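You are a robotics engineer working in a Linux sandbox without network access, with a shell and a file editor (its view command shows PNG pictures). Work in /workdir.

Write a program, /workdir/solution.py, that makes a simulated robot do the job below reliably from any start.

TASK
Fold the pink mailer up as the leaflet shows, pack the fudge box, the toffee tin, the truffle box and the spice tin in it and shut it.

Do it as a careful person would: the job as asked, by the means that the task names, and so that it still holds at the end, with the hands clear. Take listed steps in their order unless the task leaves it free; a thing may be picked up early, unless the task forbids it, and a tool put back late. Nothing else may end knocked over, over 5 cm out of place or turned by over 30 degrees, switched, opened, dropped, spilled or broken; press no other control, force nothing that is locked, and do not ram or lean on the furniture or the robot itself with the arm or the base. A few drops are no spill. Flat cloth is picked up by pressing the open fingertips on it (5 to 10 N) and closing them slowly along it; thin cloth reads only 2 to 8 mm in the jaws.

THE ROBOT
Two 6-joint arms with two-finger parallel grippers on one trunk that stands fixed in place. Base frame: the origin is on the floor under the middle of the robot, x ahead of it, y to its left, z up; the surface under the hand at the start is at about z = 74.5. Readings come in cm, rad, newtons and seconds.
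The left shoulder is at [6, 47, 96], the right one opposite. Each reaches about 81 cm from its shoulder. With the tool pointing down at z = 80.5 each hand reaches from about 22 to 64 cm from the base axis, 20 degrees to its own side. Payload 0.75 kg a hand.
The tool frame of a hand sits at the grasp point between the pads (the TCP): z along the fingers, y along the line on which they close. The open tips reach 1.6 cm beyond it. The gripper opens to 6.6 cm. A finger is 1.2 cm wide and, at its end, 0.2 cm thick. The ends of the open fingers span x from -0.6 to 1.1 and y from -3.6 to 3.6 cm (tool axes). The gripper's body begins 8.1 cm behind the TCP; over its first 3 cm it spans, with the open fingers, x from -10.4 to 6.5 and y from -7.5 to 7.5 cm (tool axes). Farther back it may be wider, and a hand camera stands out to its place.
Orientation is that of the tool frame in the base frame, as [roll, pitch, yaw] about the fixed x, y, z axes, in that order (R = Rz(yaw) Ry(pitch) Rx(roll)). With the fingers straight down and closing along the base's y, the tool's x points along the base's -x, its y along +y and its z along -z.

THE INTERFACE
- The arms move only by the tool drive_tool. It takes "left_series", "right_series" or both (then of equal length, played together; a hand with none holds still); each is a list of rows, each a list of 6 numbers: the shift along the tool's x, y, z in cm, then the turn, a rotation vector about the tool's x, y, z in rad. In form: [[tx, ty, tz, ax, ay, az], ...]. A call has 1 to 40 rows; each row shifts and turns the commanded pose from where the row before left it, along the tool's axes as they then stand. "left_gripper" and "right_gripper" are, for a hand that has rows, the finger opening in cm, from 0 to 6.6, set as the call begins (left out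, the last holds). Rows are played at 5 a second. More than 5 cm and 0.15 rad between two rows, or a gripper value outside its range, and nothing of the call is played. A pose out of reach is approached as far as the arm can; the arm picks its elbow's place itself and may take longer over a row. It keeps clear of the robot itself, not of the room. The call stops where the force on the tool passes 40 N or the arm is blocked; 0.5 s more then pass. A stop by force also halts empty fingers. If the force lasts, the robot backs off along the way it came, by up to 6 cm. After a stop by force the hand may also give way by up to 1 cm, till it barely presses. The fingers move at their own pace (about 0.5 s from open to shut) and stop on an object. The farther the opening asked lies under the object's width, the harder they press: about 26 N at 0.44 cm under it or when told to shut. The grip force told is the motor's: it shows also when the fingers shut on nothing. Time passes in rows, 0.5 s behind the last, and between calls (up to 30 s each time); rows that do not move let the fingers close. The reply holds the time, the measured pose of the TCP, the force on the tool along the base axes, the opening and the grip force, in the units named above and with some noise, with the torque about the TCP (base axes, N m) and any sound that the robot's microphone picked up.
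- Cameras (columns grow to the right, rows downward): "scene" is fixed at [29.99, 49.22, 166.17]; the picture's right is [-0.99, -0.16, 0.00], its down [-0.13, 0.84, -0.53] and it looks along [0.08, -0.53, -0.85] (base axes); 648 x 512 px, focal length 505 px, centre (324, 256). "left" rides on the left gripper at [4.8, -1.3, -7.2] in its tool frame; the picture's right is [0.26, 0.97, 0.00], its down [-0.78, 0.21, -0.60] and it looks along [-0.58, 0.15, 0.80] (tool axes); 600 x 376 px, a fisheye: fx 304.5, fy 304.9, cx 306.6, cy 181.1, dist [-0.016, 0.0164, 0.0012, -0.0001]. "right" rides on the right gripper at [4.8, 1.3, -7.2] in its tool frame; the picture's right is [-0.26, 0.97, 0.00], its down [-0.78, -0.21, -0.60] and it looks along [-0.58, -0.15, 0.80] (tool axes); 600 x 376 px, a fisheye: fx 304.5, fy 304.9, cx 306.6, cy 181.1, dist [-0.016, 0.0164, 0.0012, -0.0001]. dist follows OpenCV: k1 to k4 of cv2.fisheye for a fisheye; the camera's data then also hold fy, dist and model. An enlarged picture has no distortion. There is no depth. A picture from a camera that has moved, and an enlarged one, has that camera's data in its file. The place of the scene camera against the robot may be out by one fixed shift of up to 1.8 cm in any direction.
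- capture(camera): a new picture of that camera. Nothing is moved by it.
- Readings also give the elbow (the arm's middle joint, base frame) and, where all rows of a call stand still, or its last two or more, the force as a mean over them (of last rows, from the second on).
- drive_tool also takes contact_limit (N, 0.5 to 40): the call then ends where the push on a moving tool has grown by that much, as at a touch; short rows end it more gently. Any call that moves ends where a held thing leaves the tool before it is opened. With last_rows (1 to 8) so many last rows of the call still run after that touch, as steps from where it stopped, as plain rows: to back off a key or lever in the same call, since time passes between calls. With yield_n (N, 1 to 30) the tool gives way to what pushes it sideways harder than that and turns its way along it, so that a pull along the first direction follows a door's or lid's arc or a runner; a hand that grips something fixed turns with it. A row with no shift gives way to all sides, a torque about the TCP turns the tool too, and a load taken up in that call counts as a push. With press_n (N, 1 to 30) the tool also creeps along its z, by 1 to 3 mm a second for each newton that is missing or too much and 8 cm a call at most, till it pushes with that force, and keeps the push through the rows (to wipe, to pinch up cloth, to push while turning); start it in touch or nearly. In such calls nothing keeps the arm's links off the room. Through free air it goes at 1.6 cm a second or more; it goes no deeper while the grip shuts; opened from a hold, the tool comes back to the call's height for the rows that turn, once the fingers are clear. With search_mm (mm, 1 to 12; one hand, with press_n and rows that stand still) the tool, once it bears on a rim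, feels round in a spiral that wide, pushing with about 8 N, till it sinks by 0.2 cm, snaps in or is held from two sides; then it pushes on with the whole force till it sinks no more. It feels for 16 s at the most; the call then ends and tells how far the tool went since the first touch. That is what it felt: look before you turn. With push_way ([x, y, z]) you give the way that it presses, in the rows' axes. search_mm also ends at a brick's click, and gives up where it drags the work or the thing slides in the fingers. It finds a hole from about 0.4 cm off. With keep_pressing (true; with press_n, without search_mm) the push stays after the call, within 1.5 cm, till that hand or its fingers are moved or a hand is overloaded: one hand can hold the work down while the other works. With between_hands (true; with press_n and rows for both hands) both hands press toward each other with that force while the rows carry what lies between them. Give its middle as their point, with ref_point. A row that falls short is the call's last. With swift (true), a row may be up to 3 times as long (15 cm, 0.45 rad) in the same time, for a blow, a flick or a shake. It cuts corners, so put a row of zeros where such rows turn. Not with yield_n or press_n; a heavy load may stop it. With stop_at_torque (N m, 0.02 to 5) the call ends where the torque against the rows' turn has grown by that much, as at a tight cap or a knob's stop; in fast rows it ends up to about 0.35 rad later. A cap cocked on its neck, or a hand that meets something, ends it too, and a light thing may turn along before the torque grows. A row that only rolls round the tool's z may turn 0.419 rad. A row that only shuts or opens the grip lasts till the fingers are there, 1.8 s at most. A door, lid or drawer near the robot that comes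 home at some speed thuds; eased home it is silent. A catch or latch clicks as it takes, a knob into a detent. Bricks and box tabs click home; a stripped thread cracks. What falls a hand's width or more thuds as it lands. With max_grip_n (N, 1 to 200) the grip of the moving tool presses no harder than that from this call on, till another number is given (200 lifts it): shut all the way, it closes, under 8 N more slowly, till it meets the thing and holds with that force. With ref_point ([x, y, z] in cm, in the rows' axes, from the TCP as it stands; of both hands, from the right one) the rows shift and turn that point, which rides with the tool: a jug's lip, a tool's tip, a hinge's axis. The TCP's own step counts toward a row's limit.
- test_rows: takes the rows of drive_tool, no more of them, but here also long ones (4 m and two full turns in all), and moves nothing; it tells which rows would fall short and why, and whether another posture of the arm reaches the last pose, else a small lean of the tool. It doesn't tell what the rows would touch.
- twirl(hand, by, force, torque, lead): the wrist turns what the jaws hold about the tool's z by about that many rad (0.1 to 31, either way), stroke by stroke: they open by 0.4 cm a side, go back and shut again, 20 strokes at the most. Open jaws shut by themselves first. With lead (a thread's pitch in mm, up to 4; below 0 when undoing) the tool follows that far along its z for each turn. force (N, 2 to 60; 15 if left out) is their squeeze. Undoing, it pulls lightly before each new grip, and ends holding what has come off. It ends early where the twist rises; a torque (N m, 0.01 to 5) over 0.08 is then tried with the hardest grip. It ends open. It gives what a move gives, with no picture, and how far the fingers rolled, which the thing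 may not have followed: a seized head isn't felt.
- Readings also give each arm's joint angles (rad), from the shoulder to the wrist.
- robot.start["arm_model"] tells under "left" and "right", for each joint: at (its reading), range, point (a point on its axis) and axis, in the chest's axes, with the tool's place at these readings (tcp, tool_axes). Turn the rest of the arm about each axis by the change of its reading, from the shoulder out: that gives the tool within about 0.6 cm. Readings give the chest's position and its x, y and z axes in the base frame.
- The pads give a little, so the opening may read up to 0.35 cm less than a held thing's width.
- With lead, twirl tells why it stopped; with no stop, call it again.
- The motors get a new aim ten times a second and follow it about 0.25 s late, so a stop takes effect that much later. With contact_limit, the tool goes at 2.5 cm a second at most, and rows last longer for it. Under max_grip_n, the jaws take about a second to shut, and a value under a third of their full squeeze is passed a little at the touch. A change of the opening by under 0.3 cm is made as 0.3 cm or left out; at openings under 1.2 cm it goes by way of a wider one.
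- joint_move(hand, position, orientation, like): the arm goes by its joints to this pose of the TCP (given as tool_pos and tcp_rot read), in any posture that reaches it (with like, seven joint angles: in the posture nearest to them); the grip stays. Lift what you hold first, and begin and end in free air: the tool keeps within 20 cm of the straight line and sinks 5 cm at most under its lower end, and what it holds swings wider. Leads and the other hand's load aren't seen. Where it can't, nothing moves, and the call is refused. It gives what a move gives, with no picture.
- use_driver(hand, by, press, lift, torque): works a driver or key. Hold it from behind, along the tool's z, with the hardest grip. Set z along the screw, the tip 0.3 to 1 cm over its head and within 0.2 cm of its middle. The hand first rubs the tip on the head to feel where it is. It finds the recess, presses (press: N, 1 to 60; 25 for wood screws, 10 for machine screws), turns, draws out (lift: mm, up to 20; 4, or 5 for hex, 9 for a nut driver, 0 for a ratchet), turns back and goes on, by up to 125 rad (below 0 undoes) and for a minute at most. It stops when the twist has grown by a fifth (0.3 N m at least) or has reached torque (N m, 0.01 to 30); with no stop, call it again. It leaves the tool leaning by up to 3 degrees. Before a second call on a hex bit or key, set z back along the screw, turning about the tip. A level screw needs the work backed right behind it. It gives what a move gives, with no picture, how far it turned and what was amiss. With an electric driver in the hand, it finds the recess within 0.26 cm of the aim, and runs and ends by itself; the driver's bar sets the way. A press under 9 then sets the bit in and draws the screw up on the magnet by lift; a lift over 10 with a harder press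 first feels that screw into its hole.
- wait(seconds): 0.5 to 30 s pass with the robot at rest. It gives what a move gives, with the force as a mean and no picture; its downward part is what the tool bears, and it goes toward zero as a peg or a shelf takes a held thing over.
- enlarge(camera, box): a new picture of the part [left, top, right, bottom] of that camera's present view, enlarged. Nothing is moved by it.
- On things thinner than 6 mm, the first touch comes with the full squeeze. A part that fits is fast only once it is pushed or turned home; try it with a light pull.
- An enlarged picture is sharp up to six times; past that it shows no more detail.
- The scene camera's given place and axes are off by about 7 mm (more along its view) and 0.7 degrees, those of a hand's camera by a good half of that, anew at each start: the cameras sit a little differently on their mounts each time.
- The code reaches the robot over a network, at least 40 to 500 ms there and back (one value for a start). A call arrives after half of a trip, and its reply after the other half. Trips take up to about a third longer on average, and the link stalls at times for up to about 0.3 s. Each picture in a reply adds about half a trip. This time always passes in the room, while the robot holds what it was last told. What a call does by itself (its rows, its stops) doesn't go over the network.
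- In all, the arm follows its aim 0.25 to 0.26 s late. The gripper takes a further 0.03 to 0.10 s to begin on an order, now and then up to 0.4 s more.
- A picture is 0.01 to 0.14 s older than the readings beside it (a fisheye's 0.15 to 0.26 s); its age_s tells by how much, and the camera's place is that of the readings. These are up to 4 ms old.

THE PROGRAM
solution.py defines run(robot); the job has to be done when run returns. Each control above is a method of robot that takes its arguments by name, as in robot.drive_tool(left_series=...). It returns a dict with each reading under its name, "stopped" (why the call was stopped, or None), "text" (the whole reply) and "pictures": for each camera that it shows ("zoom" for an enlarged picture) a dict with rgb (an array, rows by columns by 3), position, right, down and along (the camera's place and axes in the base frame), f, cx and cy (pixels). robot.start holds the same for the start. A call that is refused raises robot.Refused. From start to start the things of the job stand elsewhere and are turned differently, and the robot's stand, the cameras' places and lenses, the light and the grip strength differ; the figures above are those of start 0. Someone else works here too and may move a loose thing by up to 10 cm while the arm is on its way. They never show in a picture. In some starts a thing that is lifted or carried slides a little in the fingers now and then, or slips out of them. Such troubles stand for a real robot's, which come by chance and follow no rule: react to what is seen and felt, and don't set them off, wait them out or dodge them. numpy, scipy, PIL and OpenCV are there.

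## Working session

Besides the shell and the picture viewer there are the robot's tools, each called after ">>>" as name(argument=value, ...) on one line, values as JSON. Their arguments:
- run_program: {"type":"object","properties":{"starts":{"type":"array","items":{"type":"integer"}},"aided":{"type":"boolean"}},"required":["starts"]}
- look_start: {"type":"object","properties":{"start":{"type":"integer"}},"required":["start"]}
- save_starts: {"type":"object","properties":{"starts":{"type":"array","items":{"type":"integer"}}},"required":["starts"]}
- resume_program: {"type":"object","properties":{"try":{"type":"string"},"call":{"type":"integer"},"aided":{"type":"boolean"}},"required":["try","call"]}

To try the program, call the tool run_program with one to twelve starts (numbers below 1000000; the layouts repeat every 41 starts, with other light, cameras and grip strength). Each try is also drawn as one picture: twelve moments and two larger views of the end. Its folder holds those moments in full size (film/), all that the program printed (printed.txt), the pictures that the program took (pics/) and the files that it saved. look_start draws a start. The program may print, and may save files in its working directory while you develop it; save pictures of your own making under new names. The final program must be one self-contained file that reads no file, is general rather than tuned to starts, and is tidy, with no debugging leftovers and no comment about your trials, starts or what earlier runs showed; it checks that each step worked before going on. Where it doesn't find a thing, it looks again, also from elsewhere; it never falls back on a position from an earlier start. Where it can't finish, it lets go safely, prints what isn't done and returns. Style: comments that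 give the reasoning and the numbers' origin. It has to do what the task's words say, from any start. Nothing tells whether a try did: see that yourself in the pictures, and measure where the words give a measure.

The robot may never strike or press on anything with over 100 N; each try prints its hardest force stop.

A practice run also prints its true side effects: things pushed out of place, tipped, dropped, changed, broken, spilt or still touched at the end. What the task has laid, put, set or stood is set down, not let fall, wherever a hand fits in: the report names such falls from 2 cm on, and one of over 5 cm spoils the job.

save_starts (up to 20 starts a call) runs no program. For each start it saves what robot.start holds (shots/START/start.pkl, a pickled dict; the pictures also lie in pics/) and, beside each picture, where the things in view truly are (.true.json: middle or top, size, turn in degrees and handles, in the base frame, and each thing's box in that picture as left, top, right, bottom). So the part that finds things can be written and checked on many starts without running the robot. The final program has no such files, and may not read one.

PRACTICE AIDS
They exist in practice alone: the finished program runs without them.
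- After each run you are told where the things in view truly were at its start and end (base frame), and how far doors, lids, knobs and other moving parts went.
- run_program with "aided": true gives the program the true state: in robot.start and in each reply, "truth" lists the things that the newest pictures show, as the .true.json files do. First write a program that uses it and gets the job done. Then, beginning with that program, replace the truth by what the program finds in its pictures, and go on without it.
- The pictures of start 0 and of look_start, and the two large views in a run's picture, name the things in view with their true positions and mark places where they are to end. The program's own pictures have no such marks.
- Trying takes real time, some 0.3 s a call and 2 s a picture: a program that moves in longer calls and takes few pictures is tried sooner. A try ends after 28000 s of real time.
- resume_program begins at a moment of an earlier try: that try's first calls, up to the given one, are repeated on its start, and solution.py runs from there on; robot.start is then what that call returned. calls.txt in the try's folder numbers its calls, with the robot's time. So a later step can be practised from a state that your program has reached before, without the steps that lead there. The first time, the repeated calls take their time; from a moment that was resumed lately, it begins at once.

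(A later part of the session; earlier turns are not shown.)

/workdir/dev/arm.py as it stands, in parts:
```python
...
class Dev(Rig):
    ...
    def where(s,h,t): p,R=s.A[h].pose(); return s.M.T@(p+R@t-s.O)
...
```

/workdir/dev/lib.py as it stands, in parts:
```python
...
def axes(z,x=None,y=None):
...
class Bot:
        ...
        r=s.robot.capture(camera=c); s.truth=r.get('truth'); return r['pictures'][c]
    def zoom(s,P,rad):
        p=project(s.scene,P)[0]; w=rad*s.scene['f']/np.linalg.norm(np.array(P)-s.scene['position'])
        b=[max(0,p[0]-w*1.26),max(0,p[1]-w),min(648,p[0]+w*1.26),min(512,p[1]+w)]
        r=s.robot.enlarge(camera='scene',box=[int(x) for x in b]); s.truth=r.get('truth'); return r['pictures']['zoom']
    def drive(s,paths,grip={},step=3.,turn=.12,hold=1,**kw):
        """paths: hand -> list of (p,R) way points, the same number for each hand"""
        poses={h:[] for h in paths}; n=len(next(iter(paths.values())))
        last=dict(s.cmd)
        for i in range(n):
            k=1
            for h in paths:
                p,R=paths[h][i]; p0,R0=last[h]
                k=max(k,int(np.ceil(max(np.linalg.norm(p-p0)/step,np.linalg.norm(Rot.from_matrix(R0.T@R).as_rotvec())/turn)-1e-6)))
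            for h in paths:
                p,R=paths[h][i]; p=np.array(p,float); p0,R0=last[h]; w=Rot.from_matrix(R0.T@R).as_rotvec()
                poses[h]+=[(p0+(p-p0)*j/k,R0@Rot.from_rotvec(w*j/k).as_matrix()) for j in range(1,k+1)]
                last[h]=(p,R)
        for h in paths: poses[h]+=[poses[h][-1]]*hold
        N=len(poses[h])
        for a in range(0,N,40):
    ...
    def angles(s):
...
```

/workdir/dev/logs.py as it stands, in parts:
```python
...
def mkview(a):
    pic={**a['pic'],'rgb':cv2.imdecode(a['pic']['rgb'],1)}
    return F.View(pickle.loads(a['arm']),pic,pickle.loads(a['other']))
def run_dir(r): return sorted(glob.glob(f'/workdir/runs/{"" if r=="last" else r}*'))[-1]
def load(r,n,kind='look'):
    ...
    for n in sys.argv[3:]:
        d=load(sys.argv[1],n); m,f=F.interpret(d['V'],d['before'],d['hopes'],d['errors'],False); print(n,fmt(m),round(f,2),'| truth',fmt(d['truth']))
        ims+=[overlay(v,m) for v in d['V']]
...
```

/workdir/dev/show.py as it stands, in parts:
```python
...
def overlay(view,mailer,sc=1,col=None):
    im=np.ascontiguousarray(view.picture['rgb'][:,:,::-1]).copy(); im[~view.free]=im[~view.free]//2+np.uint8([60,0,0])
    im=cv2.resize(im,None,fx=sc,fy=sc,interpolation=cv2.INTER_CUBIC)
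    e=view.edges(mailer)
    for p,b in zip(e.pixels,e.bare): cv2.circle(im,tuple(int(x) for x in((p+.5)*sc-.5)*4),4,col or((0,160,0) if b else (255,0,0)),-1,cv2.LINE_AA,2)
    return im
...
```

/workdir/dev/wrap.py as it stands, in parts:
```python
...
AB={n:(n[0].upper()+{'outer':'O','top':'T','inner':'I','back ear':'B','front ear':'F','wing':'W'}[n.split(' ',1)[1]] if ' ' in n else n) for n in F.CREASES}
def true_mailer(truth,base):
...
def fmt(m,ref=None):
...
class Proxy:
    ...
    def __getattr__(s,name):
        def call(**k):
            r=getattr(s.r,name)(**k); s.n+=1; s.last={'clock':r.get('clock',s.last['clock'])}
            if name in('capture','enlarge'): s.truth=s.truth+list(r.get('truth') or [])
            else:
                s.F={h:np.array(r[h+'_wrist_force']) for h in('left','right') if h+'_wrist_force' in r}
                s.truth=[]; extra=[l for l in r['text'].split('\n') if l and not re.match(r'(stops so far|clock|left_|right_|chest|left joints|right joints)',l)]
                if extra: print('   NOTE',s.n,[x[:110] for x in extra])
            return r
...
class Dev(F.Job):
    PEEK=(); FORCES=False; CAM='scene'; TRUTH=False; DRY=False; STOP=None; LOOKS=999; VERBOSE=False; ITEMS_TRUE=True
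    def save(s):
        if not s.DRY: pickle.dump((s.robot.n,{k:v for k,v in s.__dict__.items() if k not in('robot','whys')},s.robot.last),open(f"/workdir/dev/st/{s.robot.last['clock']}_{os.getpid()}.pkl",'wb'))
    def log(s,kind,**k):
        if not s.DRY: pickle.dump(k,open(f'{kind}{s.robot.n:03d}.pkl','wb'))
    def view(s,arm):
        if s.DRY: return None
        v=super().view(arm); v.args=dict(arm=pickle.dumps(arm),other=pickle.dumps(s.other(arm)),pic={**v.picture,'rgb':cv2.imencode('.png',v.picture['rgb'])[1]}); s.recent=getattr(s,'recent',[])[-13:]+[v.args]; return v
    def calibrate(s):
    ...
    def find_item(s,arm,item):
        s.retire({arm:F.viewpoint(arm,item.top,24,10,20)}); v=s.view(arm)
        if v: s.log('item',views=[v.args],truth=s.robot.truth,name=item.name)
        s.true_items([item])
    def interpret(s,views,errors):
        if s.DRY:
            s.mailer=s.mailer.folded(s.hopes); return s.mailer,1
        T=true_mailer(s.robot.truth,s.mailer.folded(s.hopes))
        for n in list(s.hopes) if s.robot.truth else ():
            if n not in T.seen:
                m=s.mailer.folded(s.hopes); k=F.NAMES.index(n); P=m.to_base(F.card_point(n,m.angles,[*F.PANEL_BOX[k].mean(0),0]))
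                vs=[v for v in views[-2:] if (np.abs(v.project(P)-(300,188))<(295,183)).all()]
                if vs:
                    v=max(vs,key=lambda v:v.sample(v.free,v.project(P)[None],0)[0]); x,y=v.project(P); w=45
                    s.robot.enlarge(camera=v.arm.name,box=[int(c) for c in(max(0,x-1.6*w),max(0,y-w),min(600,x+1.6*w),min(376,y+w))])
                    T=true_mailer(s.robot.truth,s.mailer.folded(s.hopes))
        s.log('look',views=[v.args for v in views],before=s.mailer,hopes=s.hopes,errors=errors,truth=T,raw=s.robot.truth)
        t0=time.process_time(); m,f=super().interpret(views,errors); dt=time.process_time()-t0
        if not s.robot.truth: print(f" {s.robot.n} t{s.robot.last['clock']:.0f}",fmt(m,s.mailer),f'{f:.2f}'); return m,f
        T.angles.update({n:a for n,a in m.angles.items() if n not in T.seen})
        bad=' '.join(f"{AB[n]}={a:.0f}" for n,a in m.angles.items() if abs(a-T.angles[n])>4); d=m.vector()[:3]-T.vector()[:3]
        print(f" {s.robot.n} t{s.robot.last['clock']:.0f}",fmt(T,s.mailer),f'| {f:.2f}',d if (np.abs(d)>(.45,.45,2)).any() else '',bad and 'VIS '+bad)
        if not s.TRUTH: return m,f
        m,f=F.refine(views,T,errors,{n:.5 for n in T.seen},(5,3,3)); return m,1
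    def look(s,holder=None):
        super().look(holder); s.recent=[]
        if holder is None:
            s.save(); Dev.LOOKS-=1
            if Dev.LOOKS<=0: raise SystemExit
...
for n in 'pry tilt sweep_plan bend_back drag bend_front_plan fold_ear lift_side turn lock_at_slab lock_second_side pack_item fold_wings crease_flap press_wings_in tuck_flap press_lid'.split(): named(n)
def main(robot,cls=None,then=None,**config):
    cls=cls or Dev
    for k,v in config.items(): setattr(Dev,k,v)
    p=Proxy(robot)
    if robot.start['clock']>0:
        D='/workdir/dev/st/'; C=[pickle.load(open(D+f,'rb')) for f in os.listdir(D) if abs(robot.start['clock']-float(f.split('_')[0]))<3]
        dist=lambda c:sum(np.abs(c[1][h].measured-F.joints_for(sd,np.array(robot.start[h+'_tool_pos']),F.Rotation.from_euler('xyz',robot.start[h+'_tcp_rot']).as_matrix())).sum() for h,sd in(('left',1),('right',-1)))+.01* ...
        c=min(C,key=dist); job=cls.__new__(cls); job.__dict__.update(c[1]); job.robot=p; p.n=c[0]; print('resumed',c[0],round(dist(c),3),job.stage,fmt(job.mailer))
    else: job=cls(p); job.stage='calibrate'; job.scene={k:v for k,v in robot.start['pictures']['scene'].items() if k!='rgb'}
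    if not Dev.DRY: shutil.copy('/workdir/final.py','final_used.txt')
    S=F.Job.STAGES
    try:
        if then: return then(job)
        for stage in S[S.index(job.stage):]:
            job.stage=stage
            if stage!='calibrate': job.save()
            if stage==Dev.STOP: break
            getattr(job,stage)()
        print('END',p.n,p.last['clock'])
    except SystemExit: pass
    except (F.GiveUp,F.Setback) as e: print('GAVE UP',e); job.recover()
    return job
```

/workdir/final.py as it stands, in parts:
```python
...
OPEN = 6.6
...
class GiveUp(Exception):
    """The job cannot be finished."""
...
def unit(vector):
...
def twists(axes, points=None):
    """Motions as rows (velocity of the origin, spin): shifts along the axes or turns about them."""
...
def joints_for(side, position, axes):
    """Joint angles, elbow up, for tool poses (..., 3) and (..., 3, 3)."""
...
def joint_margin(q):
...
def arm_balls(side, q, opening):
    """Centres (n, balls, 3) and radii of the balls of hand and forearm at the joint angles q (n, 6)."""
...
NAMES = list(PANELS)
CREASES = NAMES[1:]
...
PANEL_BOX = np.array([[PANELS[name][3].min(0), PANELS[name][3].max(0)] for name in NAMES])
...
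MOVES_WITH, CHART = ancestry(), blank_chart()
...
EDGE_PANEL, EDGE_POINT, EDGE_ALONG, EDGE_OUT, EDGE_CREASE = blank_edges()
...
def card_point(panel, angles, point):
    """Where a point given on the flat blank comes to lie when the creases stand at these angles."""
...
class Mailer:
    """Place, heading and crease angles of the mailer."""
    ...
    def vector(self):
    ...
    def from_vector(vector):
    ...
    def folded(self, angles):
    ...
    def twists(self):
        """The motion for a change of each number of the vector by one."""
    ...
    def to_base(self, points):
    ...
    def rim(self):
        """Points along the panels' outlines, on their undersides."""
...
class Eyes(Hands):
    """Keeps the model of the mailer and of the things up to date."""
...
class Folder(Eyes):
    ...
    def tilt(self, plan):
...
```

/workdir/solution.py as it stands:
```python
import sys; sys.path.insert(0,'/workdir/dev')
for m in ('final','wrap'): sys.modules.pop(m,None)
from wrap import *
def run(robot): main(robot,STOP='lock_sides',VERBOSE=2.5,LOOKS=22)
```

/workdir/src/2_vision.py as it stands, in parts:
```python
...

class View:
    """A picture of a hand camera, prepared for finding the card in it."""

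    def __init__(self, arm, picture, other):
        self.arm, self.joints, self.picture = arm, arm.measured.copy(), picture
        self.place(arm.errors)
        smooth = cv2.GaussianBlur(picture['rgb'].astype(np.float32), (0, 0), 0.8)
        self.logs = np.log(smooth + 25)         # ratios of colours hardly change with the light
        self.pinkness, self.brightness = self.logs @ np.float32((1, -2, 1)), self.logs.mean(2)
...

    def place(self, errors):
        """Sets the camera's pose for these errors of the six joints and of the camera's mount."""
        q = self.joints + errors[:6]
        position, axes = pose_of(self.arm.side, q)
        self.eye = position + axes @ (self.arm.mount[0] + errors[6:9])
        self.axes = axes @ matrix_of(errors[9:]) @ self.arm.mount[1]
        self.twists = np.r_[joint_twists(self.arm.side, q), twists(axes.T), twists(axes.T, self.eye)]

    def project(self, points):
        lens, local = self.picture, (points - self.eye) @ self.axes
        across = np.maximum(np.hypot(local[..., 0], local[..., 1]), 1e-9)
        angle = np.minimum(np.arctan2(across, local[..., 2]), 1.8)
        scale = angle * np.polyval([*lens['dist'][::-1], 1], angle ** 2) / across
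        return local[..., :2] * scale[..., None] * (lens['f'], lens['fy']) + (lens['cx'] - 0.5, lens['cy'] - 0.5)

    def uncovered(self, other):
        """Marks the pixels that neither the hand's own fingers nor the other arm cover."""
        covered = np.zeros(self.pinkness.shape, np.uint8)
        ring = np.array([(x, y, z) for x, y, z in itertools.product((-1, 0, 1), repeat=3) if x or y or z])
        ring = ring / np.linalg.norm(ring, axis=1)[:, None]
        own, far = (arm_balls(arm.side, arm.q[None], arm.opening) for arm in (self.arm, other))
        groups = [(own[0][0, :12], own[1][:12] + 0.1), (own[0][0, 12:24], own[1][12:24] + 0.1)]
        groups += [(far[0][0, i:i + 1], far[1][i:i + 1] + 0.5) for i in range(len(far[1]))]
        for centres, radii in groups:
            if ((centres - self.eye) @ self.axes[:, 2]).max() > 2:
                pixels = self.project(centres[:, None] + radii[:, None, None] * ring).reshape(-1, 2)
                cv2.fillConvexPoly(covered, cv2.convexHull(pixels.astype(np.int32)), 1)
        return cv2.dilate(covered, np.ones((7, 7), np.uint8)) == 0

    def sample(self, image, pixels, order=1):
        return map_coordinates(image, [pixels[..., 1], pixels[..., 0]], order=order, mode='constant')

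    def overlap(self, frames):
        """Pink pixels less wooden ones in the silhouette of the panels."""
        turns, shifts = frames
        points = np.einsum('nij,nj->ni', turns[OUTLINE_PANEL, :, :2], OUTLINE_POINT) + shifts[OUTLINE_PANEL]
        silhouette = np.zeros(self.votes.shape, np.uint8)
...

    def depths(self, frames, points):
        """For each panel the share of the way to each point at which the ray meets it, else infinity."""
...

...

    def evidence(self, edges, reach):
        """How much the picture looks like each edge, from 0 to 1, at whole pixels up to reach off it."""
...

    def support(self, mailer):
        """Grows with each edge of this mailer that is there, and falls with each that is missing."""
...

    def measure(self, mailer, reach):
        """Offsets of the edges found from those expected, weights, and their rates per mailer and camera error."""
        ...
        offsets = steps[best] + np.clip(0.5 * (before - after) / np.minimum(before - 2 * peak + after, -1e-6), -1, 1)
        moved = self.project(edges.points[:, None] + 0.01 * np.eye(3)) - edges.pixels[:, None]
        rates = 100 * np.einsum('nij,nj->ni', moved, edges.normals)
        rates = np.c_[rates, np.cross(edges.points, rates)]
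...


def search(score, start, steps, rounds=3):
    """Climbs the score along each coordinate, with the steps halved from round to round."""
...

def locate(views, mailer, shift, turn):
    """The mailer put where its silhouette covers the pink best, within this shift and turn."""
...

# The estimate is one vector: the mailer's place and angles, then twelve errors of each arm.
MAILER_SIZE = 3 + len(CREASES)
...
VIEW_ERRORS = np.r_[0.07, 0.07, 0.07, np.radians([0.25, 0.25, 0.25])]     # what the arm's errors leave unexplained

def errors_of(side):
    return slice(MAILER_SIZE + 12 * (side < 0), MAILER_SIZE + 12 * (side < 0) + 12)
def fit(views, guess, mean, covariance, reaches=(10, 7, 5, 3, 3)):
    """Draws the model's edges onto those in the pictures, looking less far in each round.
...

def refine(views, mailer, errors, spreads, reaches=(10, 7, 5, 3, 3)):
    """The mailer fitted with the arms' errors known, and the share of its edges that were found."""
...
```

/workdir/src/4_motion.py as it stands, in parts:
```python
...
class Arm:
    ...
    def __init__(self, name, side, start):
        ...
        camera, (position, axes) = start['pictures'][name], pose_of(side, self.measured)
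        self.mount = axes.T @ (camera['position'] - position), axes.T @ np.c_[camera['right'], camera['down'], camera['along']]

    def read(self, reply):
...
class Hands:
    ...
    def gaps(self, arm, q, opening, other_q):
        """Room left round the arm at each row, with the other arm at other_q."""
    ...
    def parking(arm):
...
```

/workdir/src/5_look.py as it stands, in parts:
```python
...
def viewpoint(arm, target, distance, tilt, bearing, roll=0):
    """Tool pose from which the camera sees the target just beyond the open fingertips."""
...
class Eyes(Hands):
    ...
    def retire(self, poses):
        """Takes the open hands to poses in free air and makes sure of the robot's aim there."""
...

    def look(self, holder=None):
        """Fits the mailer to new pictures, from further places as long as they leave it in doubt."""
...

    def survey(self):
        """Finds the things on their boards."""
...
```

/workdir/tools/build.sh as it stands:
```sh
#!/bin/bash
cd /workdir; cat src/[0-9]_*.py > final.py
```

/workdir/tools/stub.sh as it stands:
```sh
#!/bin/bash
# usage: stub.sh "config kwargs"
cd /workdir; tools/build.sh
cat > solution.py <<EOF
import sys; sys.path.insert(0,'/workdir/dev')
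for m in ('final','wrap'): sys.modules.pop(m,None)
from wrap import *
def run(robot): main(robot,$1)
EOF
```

```bash
cd /workdir; python3 - <<'E'
p='src/2_vision.py'; s=open(p).read()
a=s.index("class View:"); b=s.index("    def place(self, errors):")
s=s[:a]+'''class Camera:
    """A hand camera at given joint readings, with what it has in sight there."""

    def __init__(self, arm, joints, others=()):
        self.arm, self.joints = arm, joints.copy()
        self.place(arm.errors)
        self.free = self.uncovered(others)

'''+s[b:]
s=s.replace("lens, local = self.picture, ","lens, local = self.arm.lens, ")
a=s.index("    def uncovered(self, other):"); b=s.index("    def sample(self")
s=s[:a]+'''    def uncovered(self, others):
        """Marks the pixels that neither the hand's own fingers nor the other arm cover."""
        covered = np.zeros(self.arm.lens['size'], np.uint8)
        centres, radii = arm_balls(self.arm.side, (self.joints + self.arm.errors[:6])[None], OPEN)
        pixels = self.project(centres[0, :24, None] + (radii[:24, None, None] + 0.1) * BALL)
        outlines = list(pixels.reshape(2, -1, 2))
        for other in others:
            centres, radii = arm_balls(other.side, other.q[None], other.opening)
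            ahead = (centres[0] - self.eye) @ self.axes[:, 2] > 2
            outlines += list(self.project(centres[0, ahead, None] + (radii[ahead, None, None] + 0.5) * BALL))
        for outline in outlines:
            cv2.fillConvexPoly(covered, cv2.convexHull(outline.astype(np.int32)), 1)
        return cv2.dilate(covered, np.ones((7, 7), np.uint8)) == 0

'''+s[b:]
a=s.index("    def overlap(self"); b=s.index("    def depths(self"); overlap=s[a:b]; s=s[:a]+s[b:]
a=s.index("    def evidence(self")
s=s[:a]+'''    def rates(self, mailer, edges):
        """Pixels by which each edge moves across itself for a unit of the mailer's vector and of the arm's errors."""
        moved = self.project(edges.points[:, None] + 0.01 * np.eye(3)) - edges.pixels[:, None]
        rates = 100 * np.einsum('nij,nj->ni', moved, edges.normals)
        rates = np.c_[rates, np.cross(edges.points, rates)]
        moves = np.c_[np.ones((len(rates), 3)), MOVES_WITH[edges.panel, 1:]]
        return rates @ mailer.twists().T * moves, -rates @ self.twists.T

    def information(self, mailer):
        """The inverse covariance of the mailer's vector that a picture from here would give."""
        edges = self.edges(mailer)
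        by_mailer, by_camera = self.rates(mailer, edges)
        rates = np.c_[by_mailer, by_camera[:, 6:]]
        full = rates.T @ (rates * (edges.weights * np.where(edges.bare, 0.1, 0.03))[:, None])
        shared, own = full[:MAILER_SIZE, MAILER_SIZE:], full[MAILER_SIZE:, MAILER_SIZE:] + np.diag((1.5 * VIEW_ERRORS) ** -2)
        return full[:MAILER_SIZE, :MAILER_SIZE] - shared @ np.linalg.solve(own, shared.T)


class View(Camera):
    """A picture of a hand camera, prepared for finding the card in it."""

    def __init__(self, arm, picture, other):
        super().__init__(arm, arm.measured, [other])
        self.rgb = picture['rgb']
        smooth = cv2.GaussianBlur(self.rgb.astype(np.float32), (0, 0), 0.8)
        self.logs = np.log(smooth + 25)         # ratios of colours hardly change with the light
        self.pinkness, self.brightness = self.logs @ np.float32((1, -2, 1)), self.logs.mean(2)
        self.free &= smooth.max(2) > 12
        red, green, blue = smooth.transpose(2, 0, 1)
        hue = (0.36 * (red - green) - (green - blue)) / (np.ptp(smooth, axis=2) + 10)    # card > 0 > wood
        self.votes = cv2.resize(np.clip(5 * hue, -1, 1) * self.free, None, fx=0.25, fy=0.25, interpolation=cv2.INTER_AREA)

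'''+overlap+s[a:]
a=s.index("        moved = self.project(edges.points[:, None] + 0.01 * np.eye(3)) - edges.pixels[:, None]\n",s.index("def measure")); b=s.index("def search(")
s=s[:a]+'''        return offsets, edges.weights * np.clip(2 * peak - 0.5, 0, 1), *self.rates(mailer, edges), edges.weights.sum()


'''+s[b:]
a=s.index("# The estimate is one vector"); b=s.index("def errors_of"); consts=s[a:b]; s=s[:a]+s[b:]
s=s.replace("class Camera:",consts.rstrip()+"\nBALL = np.array([unit(way) for way in itertools.product((-1, 0, 1), repeat=3) if any(way)])\n\n\nclass Camera:")
a=s.index("def refine(")
s=s[:a]+'''def doubts(mailer, hopes):
    """How far each number of the mailer's vector may be off after a move: a crease that was never bent stays flat."""
    return np.r_[2.0, 2.0, 8.0, [12.0 if name in hopes else 3.0 if mailer.angles[name] > 4 else 0.6 for name in CREASES]]


def refine(views, mailer, errors, spreads, reaches=(10, 7, 5, 3, 3)):
    """The mailer fitted with the arms' errors known, the share of its edges that were found, and the doubts left."""
    mean = np.r_[mailer.vector(), errors]
    estimate, covariance, found = fit(views, mean, mean, np.diag(np.r_[spreads, np.full(len(errors), 1e-6)] ** 2), reaches)
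    return Sighting(Mailer.from_vector(estimate[:MAILER_SIZE]), found, np.sqrt(covariance.diagonal()[:MAILER_SIZE]))


def likeness(views, mailer):
    frames = mailer.frames()
    return sum(view.support(mailer) + 0.1 * view.overlap(frames) for view in views)


def interpret(views, before, hopes, errors, lost):
    """The mailer that explains the views best, whether or not the creases in hopes went as hoped."""
    spreads, results = doubts(before, hopes), []
    for mailer in (before.folded(hopes), before)[:1 + bool(hopes)]:
        mailer = locate(views, mailer, *((12, 180) if lost else (0, 0)))
        mailer = refine(views, mailer, errors, spreads).mailer
        for name in hopes:
            trials = [mailer.folded({name: angle}) for angle in (mailer.angles[name], *range(-6, 125, 3))]
            mailer = max(trials, key=lambda trial: likeness(views, trial) - 0.05 * abs(trial.angles[name] - mailer.angles[name]))
        results.append(refine(views, mailer, errors, spreads, (5, 3, 3)))
    return max(results, key=lambda result: likeness(views, result.mailer))
'''
s=s.replace("BALL = np","Sighting = namedtuple('Sighting', 'mailer found doubts')\nBALL = np")
open(p,'w').write(s)

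p='src/4_motion.py'; s=open(p).read()
s=s.replace("""        self.mount = axes.T""","""        self.lens = {'size': camera['rgb'].shape[:2], **{key: camera[key] for key in ('f', 'fy', 'cx', 'cy', 'dist')}}
        self.mount = axes.T""")
open(p,'w').write(s)

p='src/5_look.py'; s=open(p).read()
a=s.index("    def look(self"); b=s.index("    def survey(self")
s=s[:a]+'''    def outlooks(self, arm, mailer, holder):
        """Poses from which the arm can look at the mailer, with the information that each would give."""
        moved = np.isin(EDGE_PANEL, [NAMES.index(name) for name in self.hopes] or EDGE_PANEL)
        target = (mailer.rim()[moved].mean(0) + mailer.to_base((2, 0, 3))) / 2
        poses = [viewpoint(arm, target, *posture) for posture in
                 itertools.product((27, 35), (15, 35, 52, 66), (15, 45, 75, 105, 135), (0, -90, 90, 180))]
        q = joints_for(arm.side, *(np.array(part) for part in zip(*poses)))
        beside = holder.q if holder else joints_for(-arm.side, *self.parking(self.other(arm)))
        near = np.abs(q - arm.q).max(1)
        usable = np.flatnonzero((joint_margin(q) > 0.1) & (self.gaps(arm, q, OPEN, beside) > 3))
        return [(poses[i], q[i], Camera(arm, q[i] - arm.errors[:6], [holder] * bool(holder)).information(mailer), 0.1 * near[i])
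                for i in usable]

    def vantage(self, holder, known):
        """The poses of the free hands that leave least doubt, given the inverse covariance known so far."""
        mailer, poses, beside = self.mailer.folded(self.hopes), {}, None
        options = {arm: self.outlooks(arm, mailer, holder) for arm in self.arms if arm is not holder}
        enough = np.r_[0.1, 0.1, 0.5, np.full(len(CREASES), 1.5)]
        chosen = {}
        for arm in [*options, *options]:        # each in turn, then once more in view of the other's choice
            fellow = chosen.get(self.other(arm))
            if options[arm]:
                q, information, costs = (np.array(part) for part in list(zip(*options[arm]))[1:])
                left = np.linalg.inv(known + information + (fellow[2] if fellow else 0)).diagonal(0, 1, 2)
                costs = costs + np.log1p(left / enough ** 2).sum(1)
                if fellow:
                    costs += 99 * (self.gaps(arm, q, OPEN, fellow[1]) < 3)
                chosen[arm] = options[arm][costs.argmin()]
        return {arm: chosen[arm][0] if arm in chosen else self.parking(arm) for arm in options}

    def look(self, holder=None):
        """Fits the mailer to new pictures, from further places as long as they leave it in doubt."""
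        views, errors = [], np.r_[self.left.errors, self.right.errors]
        known = np.diag(doubts(self.mailer, self.hopes) ** -2)
        for turn in range(4):
            poses = self.vantage(holder, known)
            try:
                self.retire(poses)
            except Setback:
                pass
            new = [self.view(arm) for arm in poses]
            known = known + sum(view.information(self.mailer.folded(self.hopes)) for view in new)
            views = views[-2:] + new
            sighting = self.interpret(views, errors)
            if sighting.found > 0.4 and (sighting.doubts.max() < 4 or turn):
                self.mailer, self.hopes = sighting.mailer, {}
                return
        raise GiveUp('the mailer cannot be made out')

    def interpret(self, views, errors):
        sighting = interpret(views, self.mailer, self.hopes, errors, False)
        return sighting if sighting.found > 0.4 else interpret(views, self.mailer, self.hopes, errors, True)

'''+s[b:]
s=s.replace("mailer, poses, beside = self.mailer.folded(self.hopes), {}, None","mailer, chosen = self.mailer.folded(self.hopes), {}").replace("        chosen = {}\n","")
open(p,'w').write(s)

p='dev/wrap.py'; s=open(p).read()
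s=s.replace("        if s.DRY: return None\n","        if s.DRY: return F.Camera(arm,arm.measured)\n")
s=s.replace("pic={**v.picture,'rgb':cv2.imencode('.png',v.picture['rgb'])[1]}","pic={'rgb':cv2.imencode('.png',v.rgb)[1]}")
s=s.replace("if v: s.log('item'","if not s.DRY: s.log('item'")
a=s.index("    def interpret("); b=s.index("    def look(")
s=s[:a]+'''    def zoom(s,P,rad):
        c=s.scene; q=(P-c['position'])@np.c_[c['right'],c['down'],c['along']]; x,y=np.array([c['cx'],c['cy']])+c['f']*q[:2]/q[2]; w=rad*c['f']/q[2]
        s.robot.enlarge(camera='scene',box=[int(v) for v in(max(0,x-1.26*w),max(0,y-w),min(648,x+1.26*w),min(512,y+w))])
    def interpret(s,views,errors):
        if s.DRY:
            s.mailer=s.mailer.folded(s.hopes); return F.Sighting(s.mailer,1,np.zeros(3))
        t0=time.process_time(); S=super().interpret(views,errors); m=S.mailer; s.dt=time.process_time()-t0
        T=true_mailer(s.robot.truth,m)
        for n in list(s.hopes) if s.robot.truth and s.ZOOM else ():
            if n not in T.seen:
                k=F.NAMES.index(n); s.zoom(m.to_base(F.card_point(n,m.angles,[*F.PANEL_BOX[k].mean(0),0])),6); T=true_mailer(s.robot.truth,m)
        s.log('look',views=[v.args for v in views],before=s.mailer,hopes=s.hopes,errors=errors,truth=T,raw=s.robot.truth,items=pickle.dumps(s.room))
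        tail=f"| {S.found:.2f}"+''.join(f' ±{AB[n]}{d:.0f}' for n,d in zip(F.CREASES,S.doubts[3:]) if d>3.5)
        if not s.robot.truth: print(f" {s.robot.n} t{s.robot.last['clock']:.0f}",fmt(m,s.mailer),tail); return S
        bad=' '.join(f"{AB[n]}={a:.0f}/{T.angles[n]:.0f}" for n,a in m.angles.items() if abs(a-T.angles[n])>4); d=m.vector()[:3]-T.vector()[:3]
        print(f" {s.robot.n} t{s.robot.last['clock']:.0f}",fmt(T,s.mailer),tail,d if (np.abs(d)>(.45,.45,2)).any() else '',bad and 'VIS '+bad)
        if not s.TRUTH or not(bad or (np.abs(d)>(.7,.7,3)).any()): return S
        return F.Sighting(F.refine(views,T,errors,np.r_[.3,.3,1,[.5 if n in T.seen else 5 for n in F.CREASES]],(5,3,3)).mailer,1,np.zeros(3))
'''+s[b:]
s=s.replace("PEEK=();","ZOOM=True; PEEK=();")
s=s.replace("job.robot=p; p.n=c[0];","job.robot=p; p.n=c[0]; fix(job);").replace("def main(robot","""def fix(job):
    for a in getattr(job,'arms',job):
        if not hasattr(a,'lens'):
            c=pickle.load(open('/workdir/shots/5/start.pkl','rb'))['pictures'][a.name]; a.lens={'size':(376,600),**{k:c[k] for k in('f','fy','cx','cy','dist')}}
def main(robot""")
open(p,'w').write(s)
E
sed -i "s/view.picture\['rgb'\]/view.rgb/" dev/show.py
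python3 - <<'E'
p='/workdir/dev/logs.py'; s=open(p).read()
s=s.replace("    return F.View(pickle.loads(a['arm']),pic,pickle.loads(a['other']))","    arm=pickle.loads(a['arm']); fix([arm]); return F.View(arm,pic,pickle.loads(a['other']))")
s=s.replace("m,f=F.interpret(","m,f,_=F.interpret(")
open(p,'w').write(s)
E
tools/build.sh; tools/py dev/logs.py 114 1 064 086 137; time tools/py tools/dry.py 5 | cut -c1-700
```

```text
064 [33.4,-2.4,-4] back=19 LW=22 0.5 | truth [33.3,-2.4,-3] lid=10? LW=22?
086 [33.4,-2.4,-4] back=62 lid=5 LF=2 LW=24 0.68 | truth [33.3,-2.3,-3] back=72? lid=11? LW=23
137 [35.1,-2.2,-1] front=4 back=62 lid=2 LF=31 LW=24 RB=-2 0.71 | truth [34.9,-2.1,-1] front=14? back=62? lid=2? LF=27 LW=23 RB=-3?
== 5
pry 0 l0.6 l0.5 r0.6 r0.7: tilt 1 l0.6 r0.6 r0.6: sweep_plan 2 l2.6 r1.4: bend_back 0 l2.0 r1.9: drag 0: pry 0 l0.5 l0.7 r0.5 r0.4: tilt 1 l0.5 l0.5 r0.5: bend_front_plan 2 l1.1 r1.1: fold_ear 0 l0.8: fold_ear 0 l0.8: fold_ear 0 r0.6: fold_ear 0 r0.5: lift_side 0 l0.3: lift_side 1 l0.5: lift_side 0 r0.3: lift_side 1 r0.5: turn 0: turn 0 r1.2 r0.1: lock_second_side 0 l0.8 l0.1: turn 0: pack_item 0: pack_item 0: pack_item 0: pack_item 0: fold_wings 0: crease_flap 1 l0.8: press_wings_in 2: tuck_flap 3 l0.6: press_lid 4: END 279 816.8
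 cpu 45
real	0m45.434s
user	0m42.836s
sys	0m1.112s
```

```bash
cd /workdir
tools/stub.sh "STOP='lock_sides',VERBOSE=2.5,LOOKS=14,TRUTH=True"
```

```text
(no output)
```

>>> resume_program(try="runs/114_start5", call=113, aided=true)

```text
start 5: the program ran to its end; ended at 517 s after 134 calls; force stops 0; side effects: none; picture: runs/115_start5/film.png
truly, at the start (base frame, cm): pink mailer middle [33.4, -2.4, 74.6], turned -93.0 degrees; fudge box middle [41.5, 40.4, 76.3], turned 143.0 degrees; pink mailer inside top [33.8, -2.4, 74.8], turned -93.0 degrees; toffee tin middle [35.6, 33.6, 76.3], turned 132.0 degrees; truffle box middle [34.4, -45.9, 76.3], turned 6.0 degrees; spice tin middle [34.0, -36.9, 76.3], turned -5.0 degrees; pink mailer left outer wall middle [34.2, 9.8, 74.6], turned to -0.0 degrees (shut 90.0, open 0.0); pink mailer left wall top middle [34.4, 13.1, 74.6], turned to 0.0 degrees (shut 90.0, open 0.0); pink mailer left inner wall middle [34.6, 16.2, 74.6], turned to 0.0 degrees (shut 90.0, open 0.0); pink mailer left front ear middle [25.7, 9.6, 74.6], turned to -0.0 degrees (shut 90.0, open 0.0); pink mailer left back ear middle [42.5, 8.6, 74.6], turned to 0.0 degrees (shut 90.0, open 0.0); pink mailer right inner wall middle [32.3, -21.0, 74.6], turned to 0.0 degrees (shut 90.0, open 0.0); pink mailer right wall top middle [32.5, -17.8, 74.6], turned to 0.0 degrees (shut 90.0, open 0.0); pink mailer front wall middle [24.9, -1.9, 74.6], turned to 0.0 degrees (shut 90.0, open 0.0); pink mailer back wall middle [42.0, -2.9, 74.6], turned to -0.0 degrees (shut 90.0, open 0.0); pink mailer right outer wall middle [32.7, -14.6, 74.6], turned to -0.0 degrees (shut 90.0, open 0.0)
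truly, at the end (base frame, cm): pink mailer middle [35.5, -2.8, 74.6], turned -94.0 degrees; fudge box middle [41.5, 40.4, 76.3], turned 143.0 degrees; pink mailer inside top [35.9, -2.8, 74.8], turned -94.0 degrees; toffee tin middle [35.6, 33.6, 76.3], turned 132.0 degrees; truffle box middle [34.4, -45.9, 76.3], turned 6.0 degrees; spice tin middle [34.0, -36.9, 76.3], turned -5.0 degrees; pink mailer front wall middle [27.6, -2.2, 76.4], turned to 38.5 degrees (shut 90.0, open 0.0); pink mailer right lid wing middle [46.7, -14.0, 84.1], turned to 1.4 degrees (shut 90.0, open 0.0); pink mailer right front ear middle [28.5, -11.8, 78.3], turned to 79.2 degrees (shut 90.0, open 0.0); pink mailer right inner wall middle [34.2, -19.7, 79.7], turned to 15.5 degrees (shut 90.0, open 0.0); pink mailer left front ear middle [30.0, 7.2, 78.3], turned to 77.8 degrees (shut 90.0, open 0.0); pink mailer right back ear middle [40.0, -12.7, 78.3], turned to 78.4 degrees (shut 90.0, open 0.0); pink mailer right wall top middle [34.4, -17.6, 77.3], turned to 10.0 degrees (shut 90.0, open 0.0); pink mailer right outer wall middle [34.6, -14.8, 75.9], turned to 24.9 degrees (shut 90.0, open 0.0); pink mailer tuck flap middle [52.0, -4.1, 90.6], turned to 0.1 degrees (shut 90.0, open 0.0); pink mailer lid middle [47.5, -3.7, 84.0], turned to 0.4 degrees (shut 90.0, open 0.0)
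truly, parts that move: pink mailer left outer wall turns from 90 (shut) to 0 (open) degrees: -0 at the start, -0 to 24 on the way, 23.8 at the end; pink mailer left wall top turns from 90 (shut) to 0 (open) degrees: 0 at the start, -0.4 to 17.1 on the way, 10.6 at the end; pink mailer left inner wall turns from 90 (shut) to 0 (open) degrees: 0 at the start, 0 to 14.8 on the way, 14.8 at the end; pink mailer left front ear turns from 90 (shut) to 0 (open) degrees: -0 at the start, -0 to 78.1 on the way, 77.8 at the end; pink mailer left back ear turns from 90 (shut) to 0 (open) degrees: 0 at the start, -1.2 to 78.8 on the way, 78.6 at the end; pink mailer right inner wall turns from 90 (shut) to 0 (open) degrees: 0 at the start, 0 to 15.5 on the way, 15.5 at the end; pink mailer right wall top turns from 90 (shut) to 0 (open) degrees: 0 at the start, -0.2 to 16.7 on the way, 10 at the end; pink mailer front wall turns from 90 (shut) to 0 (open) degrees: 0 at the start, 0 to 45.7 on the way, 38.5 at the end
resumed 113 0.019 raise_front_wall [35.1,-2.2,-1] back=62 lid=2 LF=25 LW=23
tilt 0 l0.5 r0.5 r0.3:  126 t220 [34.9,-2.2,0] front=9? | 0.57  
tilt 1 l0.5 r0.5 r0.3:  139 t248 [35.0,-2.1,-1]  | 0.61  
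bend_front_plan 2 l0.8 r0.9:  148 t272 [35.1,-2.6,-4] front=47? | 0.61  
fold_ear 0 l0.6:  157 t297 [35.1,-2.6,-4] back=54? LB=79 | 0.63  
fold_ear 0 l0.4:  165 t320 [35.1,-2.6,-4] front=38 LF=78 | 0.31 ±LF6  VIS LF=8/78
fold_ear 0 r0.6:  174 t350 [35.1,-2.7,-4] flap=0 LW=18? RB=79 | 0.57  
fold_ear 0 r0.9:  183 t376 [35.2,-2.6,-4] LW=23 RF=79 | 0.66  
lift_side 0 l0.2:  205 t414 [35.2,-2.7,-4] flap=0 LO=6 LT=5? LI=6? | 0.67 ±LT7 ±LI8  
 208 t424 [35.2,-2.7,-4] LO=6 LT=8 LI=3 | 0.63 ±LT6 ±LI6  
lift_side 1 l0.4:    anchor left [  2 -16   2  12   0 -15] [  2   3  -1   7  -4 -10]
 218 t453 [35.3,-3.0,-5] flap=0 LO=22? LT=11 LI=15 | 0.40 ±LT7 ±LI8  VIS LT=24/11 LI=6/15
lift_side 0 r0.3:    anchor left [ 0 52 -7 -6  2  5] [ 0 47 -1 -5  0  4]
 239 t492 [35.3,-3.0,-5] RO=5 RT=8 RI=4 | 0.39 ±RT8 ±RI9 [-0.2 -3.1  0.1] VIS front=46/38 LF=74/78 RO=49/5 RT=15/8 RI=-1/4
lift_side 1 r0.5:  247 t516 [35.5,-2.8,-4] LW=23? RO=25 RI=16 | 0.35 ±RT9 ±RI9  VIS RO=10/25 RI=8/16
END 247 516.5
```

```bash
cd /workdir; tools/stub.sh "STOP='pack',VERBOSE=2.5,LOOKS=2,TRUTH=True,PEEK=('lock_at_slab',)"
```

```text
(no output)
```

>>> resume_program(try="runs/115_start5", call=247, aided=true)

```text
start 5: the program ran to its end; ended at 567 s after 30 calls; force stops 0; side effects: none; picture: runs/116_start5/film.png
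truly, at the start (base frame, cm): pink mailer middle [33.4, -2.4, 74.6], turned -93.0 degrees; fudge box middle [41.5, 40.4, 76.3], turned 143.0 degrees; pink mailer inside top [33.8, -2.4, 74.8], turned -93.0 degrees; toffee tin middle [35.6, 33.6, 76.3], turned 132.0 degrees; truffle box middle [34.4, -45.9, 76.3], turned 6.0 degrees; spice tin middle [34.0, -36.9, 76.3], turned -5.0 degrees; pink mailer left outer wall middle [34.2, 9.8, 74.6], turned to -0.0 degrees (shut 90.0, open 0.0); pink mailer left wall top middle [34.4, 13.1, 74.6], turned to 0.0 degrees (shut 90.0, open 0.0); pink mailer left inner wall middle [34.6, 16.2, 74.6], turned to 0.0 degrees (shut 90.0, open 0.0); pink mailer left front ear middle [25.7, 9.6, 74.6], turned to -0.0 degrees (shut 90.0, open 0.0); pink mailer left back ear middle [42.5, 8.6, 74.6], turned to 0.0 degrees (shut 90.0, open 0.0); pink mailer right inner wall middle [32.3, -21.0, 74.6], turned to 0.0 degrees (shut 90.0, open 0.0); pink mailer right wall top middle [32.5, -17.8, 74.6], turned to 0.0 degrees (shut 90.0, open 0.0); pink mailer front wall middle [24.9, -1.9, 74.6], turned to 0.0 degrees (shut 90.0, open 0.0); pink mailer back wall middle [42.0, -2.9, 74.6], turned to -0.0 degrees (shut 90.0, open 0.0); pink mailer right outer wall middle [32.7, -14.6, 74.6], turned to -0.0 degrees (shut 90.0, open 0.0)
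truly, at the end (base frame, cm): pink mailer middle [35.4, -2.5, 74.6], turned -94.0 degrees; fudge box middle [41.5, 40.4, 76.3], turned 143.0 degrees; pink mailer inside top [35.8, -2.5, 74.8], turned -94.0 degrees; toffee tin middle [35.6, 33.6, 76.3], turned 132.0 degrees; truffle box middle [34.4, -45.9, 76.3], turned 6.0 degrees; spice tin middle [34.0, -36.9, 76.3], turned -5.0 degrees; pink mailer right inner wall middle [34.2, -19.6, 79.5], turned to 16.7 degrees (shut 90.0, open 0.0); pink mailer left front ear middle [29.8, 7.4, 78.3], turned to 77.8 degrees (shut 90.0, open 0.0); pink mailer right front ear middle [28.4, -11.5, 78.3], turned to 79.2 degrees (shut 90.0, open 0.0); pink mailer left inner wall middle [36.6, 14.5, 79.5], turned to 14.8 degrees (shut 90.0, open 0.0); pink mailer right wall top middle [34.3, -17.4, 77.1], turned to 9.2 degrees (shut 90.0, open 0.0); pink mailer left wall top middle [36.4, 12.4, 77.2], turned to 10.6 degrees (shut 90.0, open 0.0); pink mailer right outer wall middle [34.5, -14.5, 75.8], turned to 23.2 degrees (shut 90.0, open 0.0); pink mailer left outer wall middle [36.2, 9.5, 75.8], turned to 23.6 degrees (shut 90.0, open 0.0); pink mailer right back ear middle [39.9, -12.3, 78.3], turned to 78.4 degrees (shut 90.0, open 0.0); pink mailer left back ear middle [41.2, 6.6, 78.3], turned to 78.6 degrees (shut 90.0, open 0.0)
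truly, parts that move: pink mailer left outer wall turns from 90 (shut) to 0 (open) degrees: -0 at the start, -0 to 24 on the way, 23.6 at the end; pink mailer left wall top turns from 90 (shut) to 0 (open) degrees: 0 at the start, -0.2 to 17.1 on the way, 10.6 at the end; pink mailer left inner wall turns from 90 (shut) to 0 (open) degrees: 0 at the start, 0 to 14.8 on the way, 14.8 at the end; pink mailer left front ear turns from 90 (shut) to 0 (open) degrees: -0 at the start, -0 to 78.1 on the way, 77.8 at the end; pink mailer left back ear turns from 90 (shut) to 0 (open) degrees: 0 at the start, -1.2 to 78.8 on the way, 78.6 at the end; pink mailer right inner wall turns from 90 (shut) to 0 (open) degrees: 0 at the start, 0 to 16.7 on the way, 16.7 at the end; pink mailer right wall top turns from 90 (shut) to 0 (open) degrees: 0 at the start, -0.2 to 15.4 on the way, 9.2 at the end; pink mailer front wall turns from 90 (shut) to 0 (open) degrees: 0 at the start, 0 to 45.7 on the way, 38.5 at the end
resumed 247 0.041 lock_sides [35.5,-2.7,-5] front=38 back=55 LO=25 LT=14 LI=17 LB=82 LF=78 LW=23 RO=25 RT=10 RI=16 RB=78 RF=79
   NOTE 248 ['left hand out of reach, approached as far as the arm can: row 11 (row 11: joint 4 at its end (1 is at the shou']
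turn 0: Trying again: out of the right arm's reach
     250 recover l[-5.2 31.  22. ]g6.6 [35.4,-2.5,-4] 
     252 withdraw l[-5.2 28.5 26.4]g6.6 [35.4,-2.5,-4] 
   NOTE 253 ['right hand out of reach, approached as far as the arm can: row 10 (row 10: the arm is stretched; short by 1.2 ']
     254 recover r[ 4.6  1.3 18. ]g6.5 [35.4,-2.5,-4] LB=79
   NOTE 255 ['right hand out of reach, approached as far as the arm can: row 2 (row 2: the arm is stretched; short by 0.5 cm']
     256 withdraw r[ 3.7  1.5 18.3]g6.5 [35.4,-2.5,-4] LB=79
   NOTE 257 ['left hand out of reach, approached as far as the arm can: row 7 (row 7: joint 4 at its end (1 is at the should']
   anchor left [  -28   -84  -301   785   719 -1360] [ 0  2 12 -1  6  5]
   anchor right [  45  509 -939 -272  750    7] [ 1 35 -8 -5 10  3]
 262 t539 [35.4,-2.5,-4] front=35? back=60? LT=11 LB=79 | 0.24 [ 1.2  0.3 -3.5] VIS LO=30/24 LB=84/79 RF=75/79
   NOTE 263 ['left hand out of reach, approached as far as the arm can: row 6 (row 6: joint 6 at its end (1 is at the should']
turn 1: Trying again: out of the right arm's reach
     265 recover l[-12.1  13.1  17.6]g6.6 [35.4,-2.5,-4] 
     267 withdraw l[-20.6  12.2  20.6]g6.6 [35.4,-2.5,-4] 
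     269 recover r[ 0.8 -1.1 20.4]g6.5 [35.4,-2.5,-4] LW=23
   NOTE 270 ['right hand out of reach, approached as far as the arm can: row 11 (row 11: joint 6 at its end (1 is at the sho']
     271 withdraw r[-3.1 -0.7 22.6]g6.5 [35.4,-2.5,-4] LW=23
   NOTE 272 ['right hand out of reach, approached as far as the arm can: row 1 (row 1: joint 6 at its end (1 is at the shoul']
   anchor left [ -13 -142   52 -327  682  885] [-1  0 15  4  4 -1]
   anchor right [  233   733 -1561  -707  1420 -1860] [  1  31  -4   0   7 -13]
 277 t564 [35.4,-2.5,-4] front=33? back=60? | 0.22 [ 2.6 -0.5  0.6] VIS LO=29/24 LT=6/11 LI=10/15
turn 1:
```

```bash
cd /workdir; python3 - <<'E'
p='dev/wrap.py'; s=open(p).read()
s=s.replace("""                s.truth=[]; extra=""","""                for h,sd in(('left',1),('right',-1)):
                    if h+'_joint angles' in r:
                        J=np.delete(r[h+'_joint angles'],2); q=F.joints_for(sd,np.array(r[h+'_tool_pos']),F.Rotation.from_euler('xyz',r[h+'_tcp_rot']).as_matrix())
                        if np.abs(J-q).max()>.15: print('   BRANCH',s.n,h,J.round(2).tolist(),q.round(2).tolist())
                s.truth=[]; extra=""")
open(p,'w').write(s)
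E
cat > solution.py <<'E'
import sys; sys.path.insert(0,'/workdir/dev')
from wrap import *
def go(s):
    np.set_printoptions(precision=2)
    for a in s.arms: print(a.name,s.robot.start[a.name+'_joint angles'],a.measured,a.commanded)
    play=s.play
    def p(paths,*a,**k):
        for arm,q in paths.items(): print(arm.name,len(q),q[0],q[len(q)//2],q[-1])
        return play(paths,*a,**k)
    s.play=p; s.turn(35,180)
def run(robot): main(robot,then=go)
E
```

```text
(no output)
```

>>> resume_program(try="runs/115_start5", call=247, aided=true)

```text
start 5: the program ran to its end; ended at 526 s after 5 calls; force stops 0; side effects: none; picture: runs/117_start5/film.png
truly, at the start (base frame, cm): pink mailer middle [33.4, -2.4, 74.6], turned -93.0 degrees; fudge box middle [41.5, 40.4, 76.3], turned 143.0 degrees; pink mailer inside top [33.8, -2.4, 74.8], turned -93.0 degrees; toffee tin middle [35.6, 33.6, 76.3], turned 132.0 degrees; truffle box middle [34.4, -45.9, 76.3], turned 6.0 degrees; spice tin middle [34.0, -36.9, 76.3], turned -5.0 degrees; pink mailer left outer wall middle [34.2, 9.8, 74.6], turned to -0.0 degrees (shut 90.0, open 0.0); pink mailer left wall top middle [34.4, 13.1, 74.6], turned to 0.0 degrees (shut 90.0, open 0.0); pink mailer left inner wall middle [34.6, 16.2, 74.6], turned to 0.0 degrees (shut 90.0, open 0.0); pink mailer left front ear middle [25.7, 9.6, 74.6], turned to -0.0 degrees (shut 90.0, open 0.0); pink mailer left back ear middle [42.5, 8.6, 74.6], turned to 0.0 degrees (shut 90.0, open 0.0); pink mailer right inner wall middle [32.3, -21.0, 74.6], turned to 0.0 degrees (shut 90.0, open 0.0); pink mailer right wall top middle [32.5, -17.8, 74.6], turned to 0.0 degrees (shut 90.0, open 0.0); pink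 mailer front wall middle [24.9, -1.9, 74.6], turned to 0.0 degrees (shut 90.0, open 0.0); pink mailer back wall middle [42.0, -2.9, 74.6], turned to -0.0 degrees (shut 90.0, open 0.0); pink mailer right outer wall middle [32.7, -14.6, 74.6], turned to -0.0 degrees (shut 90.0, open 0.0)
truly, at the end (base frame, cm): pink mailer middle [35.4, -2.5, 74.6], turned -94.0 degrees; fudge box middle [41.5, 40.4, 76.3], turned 143.0 degrees; pink mailer inside top [35.8, -2.5, 74.8], turned -94.0 degrees; toffee tin middle [35.6, 33.6, 76.3], turned 132.0 degrees; truffle box middle [34.4, -45.9, 76.3], turned 6.0 degrees; spice tin middle [34.0, -36.9, 76.3], turned -5.0 degrees; pink mailer tuck flap middle [51.8, -3.7, 90.7], turned to 0.1 degrees (shut 90.0, open 0.0); pink mailer lid middle [47.3, -3.3, 84.0], turned to 0.4 degrees (shut 90.0, open 0.0); pink mailer left lid wing middle [47.4, 6.8, 84.5], turned to 23.2 degrees (shut 90.0, open 0.0); pink mailer right lid wing middle [46.6, -13.6, 84.1], turned to 1.3 degrees (shut 90.0, open 0.0); pink mailer back wall middle [42.7, -3.0, 77.1], turned to 55.6 degrees (shut 90.0, open 0.0); pink mailer left back ear middle [41.2, 6.6, 78.3], turned to 78.6 degrees (shut 90.0, open 0.0); pink mailer right back ear middle [39.9, -12.3, 78.3], turned to 78.4 degrees (shut 90.0, open 0.0); pink mailer left front ear middle [29.8, 7.4, 78.3], turned to 77.8 degrees (shut 90.0, open 0.0); pink mailer front wall middle [27.5, -2.0, 76.4], turned to 38.5 degrees (shut 90.0, open 0.0); pink mailer left outer wall middle [36.2, 9.5, 75.8], turned to 23.6 degrees (shut 90.0, open 0.0)
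truly, parts that move: pink mailer left outer wall turns from 90 (shut) to 0 (open) degrees: -0 at the start, -0 to 23.6 on the way, 23.6 at the end; pink mailer left wall top turns from 90 (shut) to 0 (open) degrees: 0 at the start, 0 to 0 on the way, 0 at the end; pink mailer left inner wall turns from 90 (shut) to 0 (open) degrees: 0 at the start, 0 to 0 on the way, 0 at the end; pink mailer left front ear turns from 90 (shut) to 0 (open) degrees: -0 at the start, -0 to 77.8 on the way, 77.8 at the end; pink mailer left back ear turns from 90 (shut) to 0 (open) degrees: 0 at the start, 0 to 78.6 on the way, 78.6 at the end; pink mailer right inner wall turns from 90 (shut) to 0 (open) degrees: 0 at the start, 0 to 16.7 on the way, 16.7 at the end; pink mailer right wall top turns from 90 (shut) to 0 (open) degrees: 0 at the start, 0 to 9.2 on the way, 9.2 at the end; pink mailer front wall turns from 90 (shut) to 0 (open) degrees: 0 at the start, 0 to 38.5 on the way, 38.5 at the end
resumed 247 0.032 lock_sides [35.5,-2.7,-5] front=38 back=55 LO=25 LT=14 LI=17 LB=82 LF=78 LW=23 RO=25 RT=10 RI=16 RB=78 RF=79
left [1.587, 0.7, 0.0, 1.52, 2.053, -1.061, -1.089] [-1.59  0.7   1.52  1.09  1.07 -2.06] [-1.59  0.65  1.52  1.1   1.07 -2.06]
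right [0.618, 0.271, 0.0, 1.642, 0.241, 1.159, -1.326] [ 0.62  0.27  1.65  0.24  1.16 -1.32] [ 0.62  0.26  1.63  0.24  1.16 -1.33]
left 11 [-1.53  0.64  1.55  1.02  1.05 -1.9 ] [-1.13  0.31  1.71  0.6   1.17 -1.35] [-0.55 -0.15  1.95  0.    1.35 -0.55]
right 26 [ 0.63  0.29  1.63  0.26  1.15 -1.17] [0.9  0.53 1.37 0.12 1.21 0.9 ] [1.15 0.75 1.14 0.   1.26 2.81]
   BRANCH 248 left [0.63, -0.09, 1.92, 3.05, -1.35, -2.4] [-0.63, -0.09, 1.92, 0.09, 1.35, -0.74]
   NOTE 248 ['left hand out of reach, approached as far as the arm can: row 11 (row 11: joint 4 at its end (1 is at the shou']
right 5 [1.15 0.76 1.15 0.   1.22 2.81] [1.15 0.8  1.18 0.   1.17 2.81] [1.15 0.84 1.19 0.   1.11 2.81]
GAVE UP out of the right arm's reach
left 1 [-0.64 -0.09  1.93  0.09  1.31 -0.68] [-0.64 -0.09  1.93  0.09  1.31 -0.68] [-0.64 -0.09  1.93  0.09  1.31 -0.68]
   BRANCH 249 left [0.7, -0.05, 1.91, 2.98, -1.34, -2.29] [-0.7, -0.05, 1.91, 0.17, 1.34, -0.85]
left 5 [-0.7  -0.06  1.92  0.17  1.3  -0.79] [-0.72 -0.08  1.84  0.16  1.4  -0.78] [-0.73 -0.1   1.76  0.16  1.5  -0.78]
   BRANCH 250 left [0.8, -0.02, 1.73, 2.91, -1.52, -2.2] [-0.8, -0.02, 1.73, 0.23, 1.52, -0.94]
right 1 [0.84 0.47 1.43 0.15 1.19 0.42] [0.84 0.47 1.43 0.15 1.19 0.42] [0.84 0.47 1.43 0.15 1.19 0.42]
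   BRANCH 251 left [0.8, -0.02, 1.73, 2.91, -1.52, -2.2] [-0.8, -0.02, 1.73, 0.24, 1.52, -0.94]
   NOTE 251 ['right hand out of reach, approached as far as the arm can: row 10 (row 10: the arm is stretched; short by 1.2 ']
right 12 [0.84 0.5  1.38 0.16 1.23 0.31] [ 0.85  0.69  0.99  0.17  1.48 -0.3 ] [ 0.87  1.04  0.27  0.16  1.88 -0.76]
   BRANCH 252 left [0.8, -0.02, 1.73, 2.91, -1.52, -2.2] [-0.8, -0.02, 1.73, 0.23, 1.52, -0.94]
   NOTE 252 ['right hand out of reach, approached as far as the arm can: row 1 (row 1: the arm is stretched; short by 0.4 cm']
```

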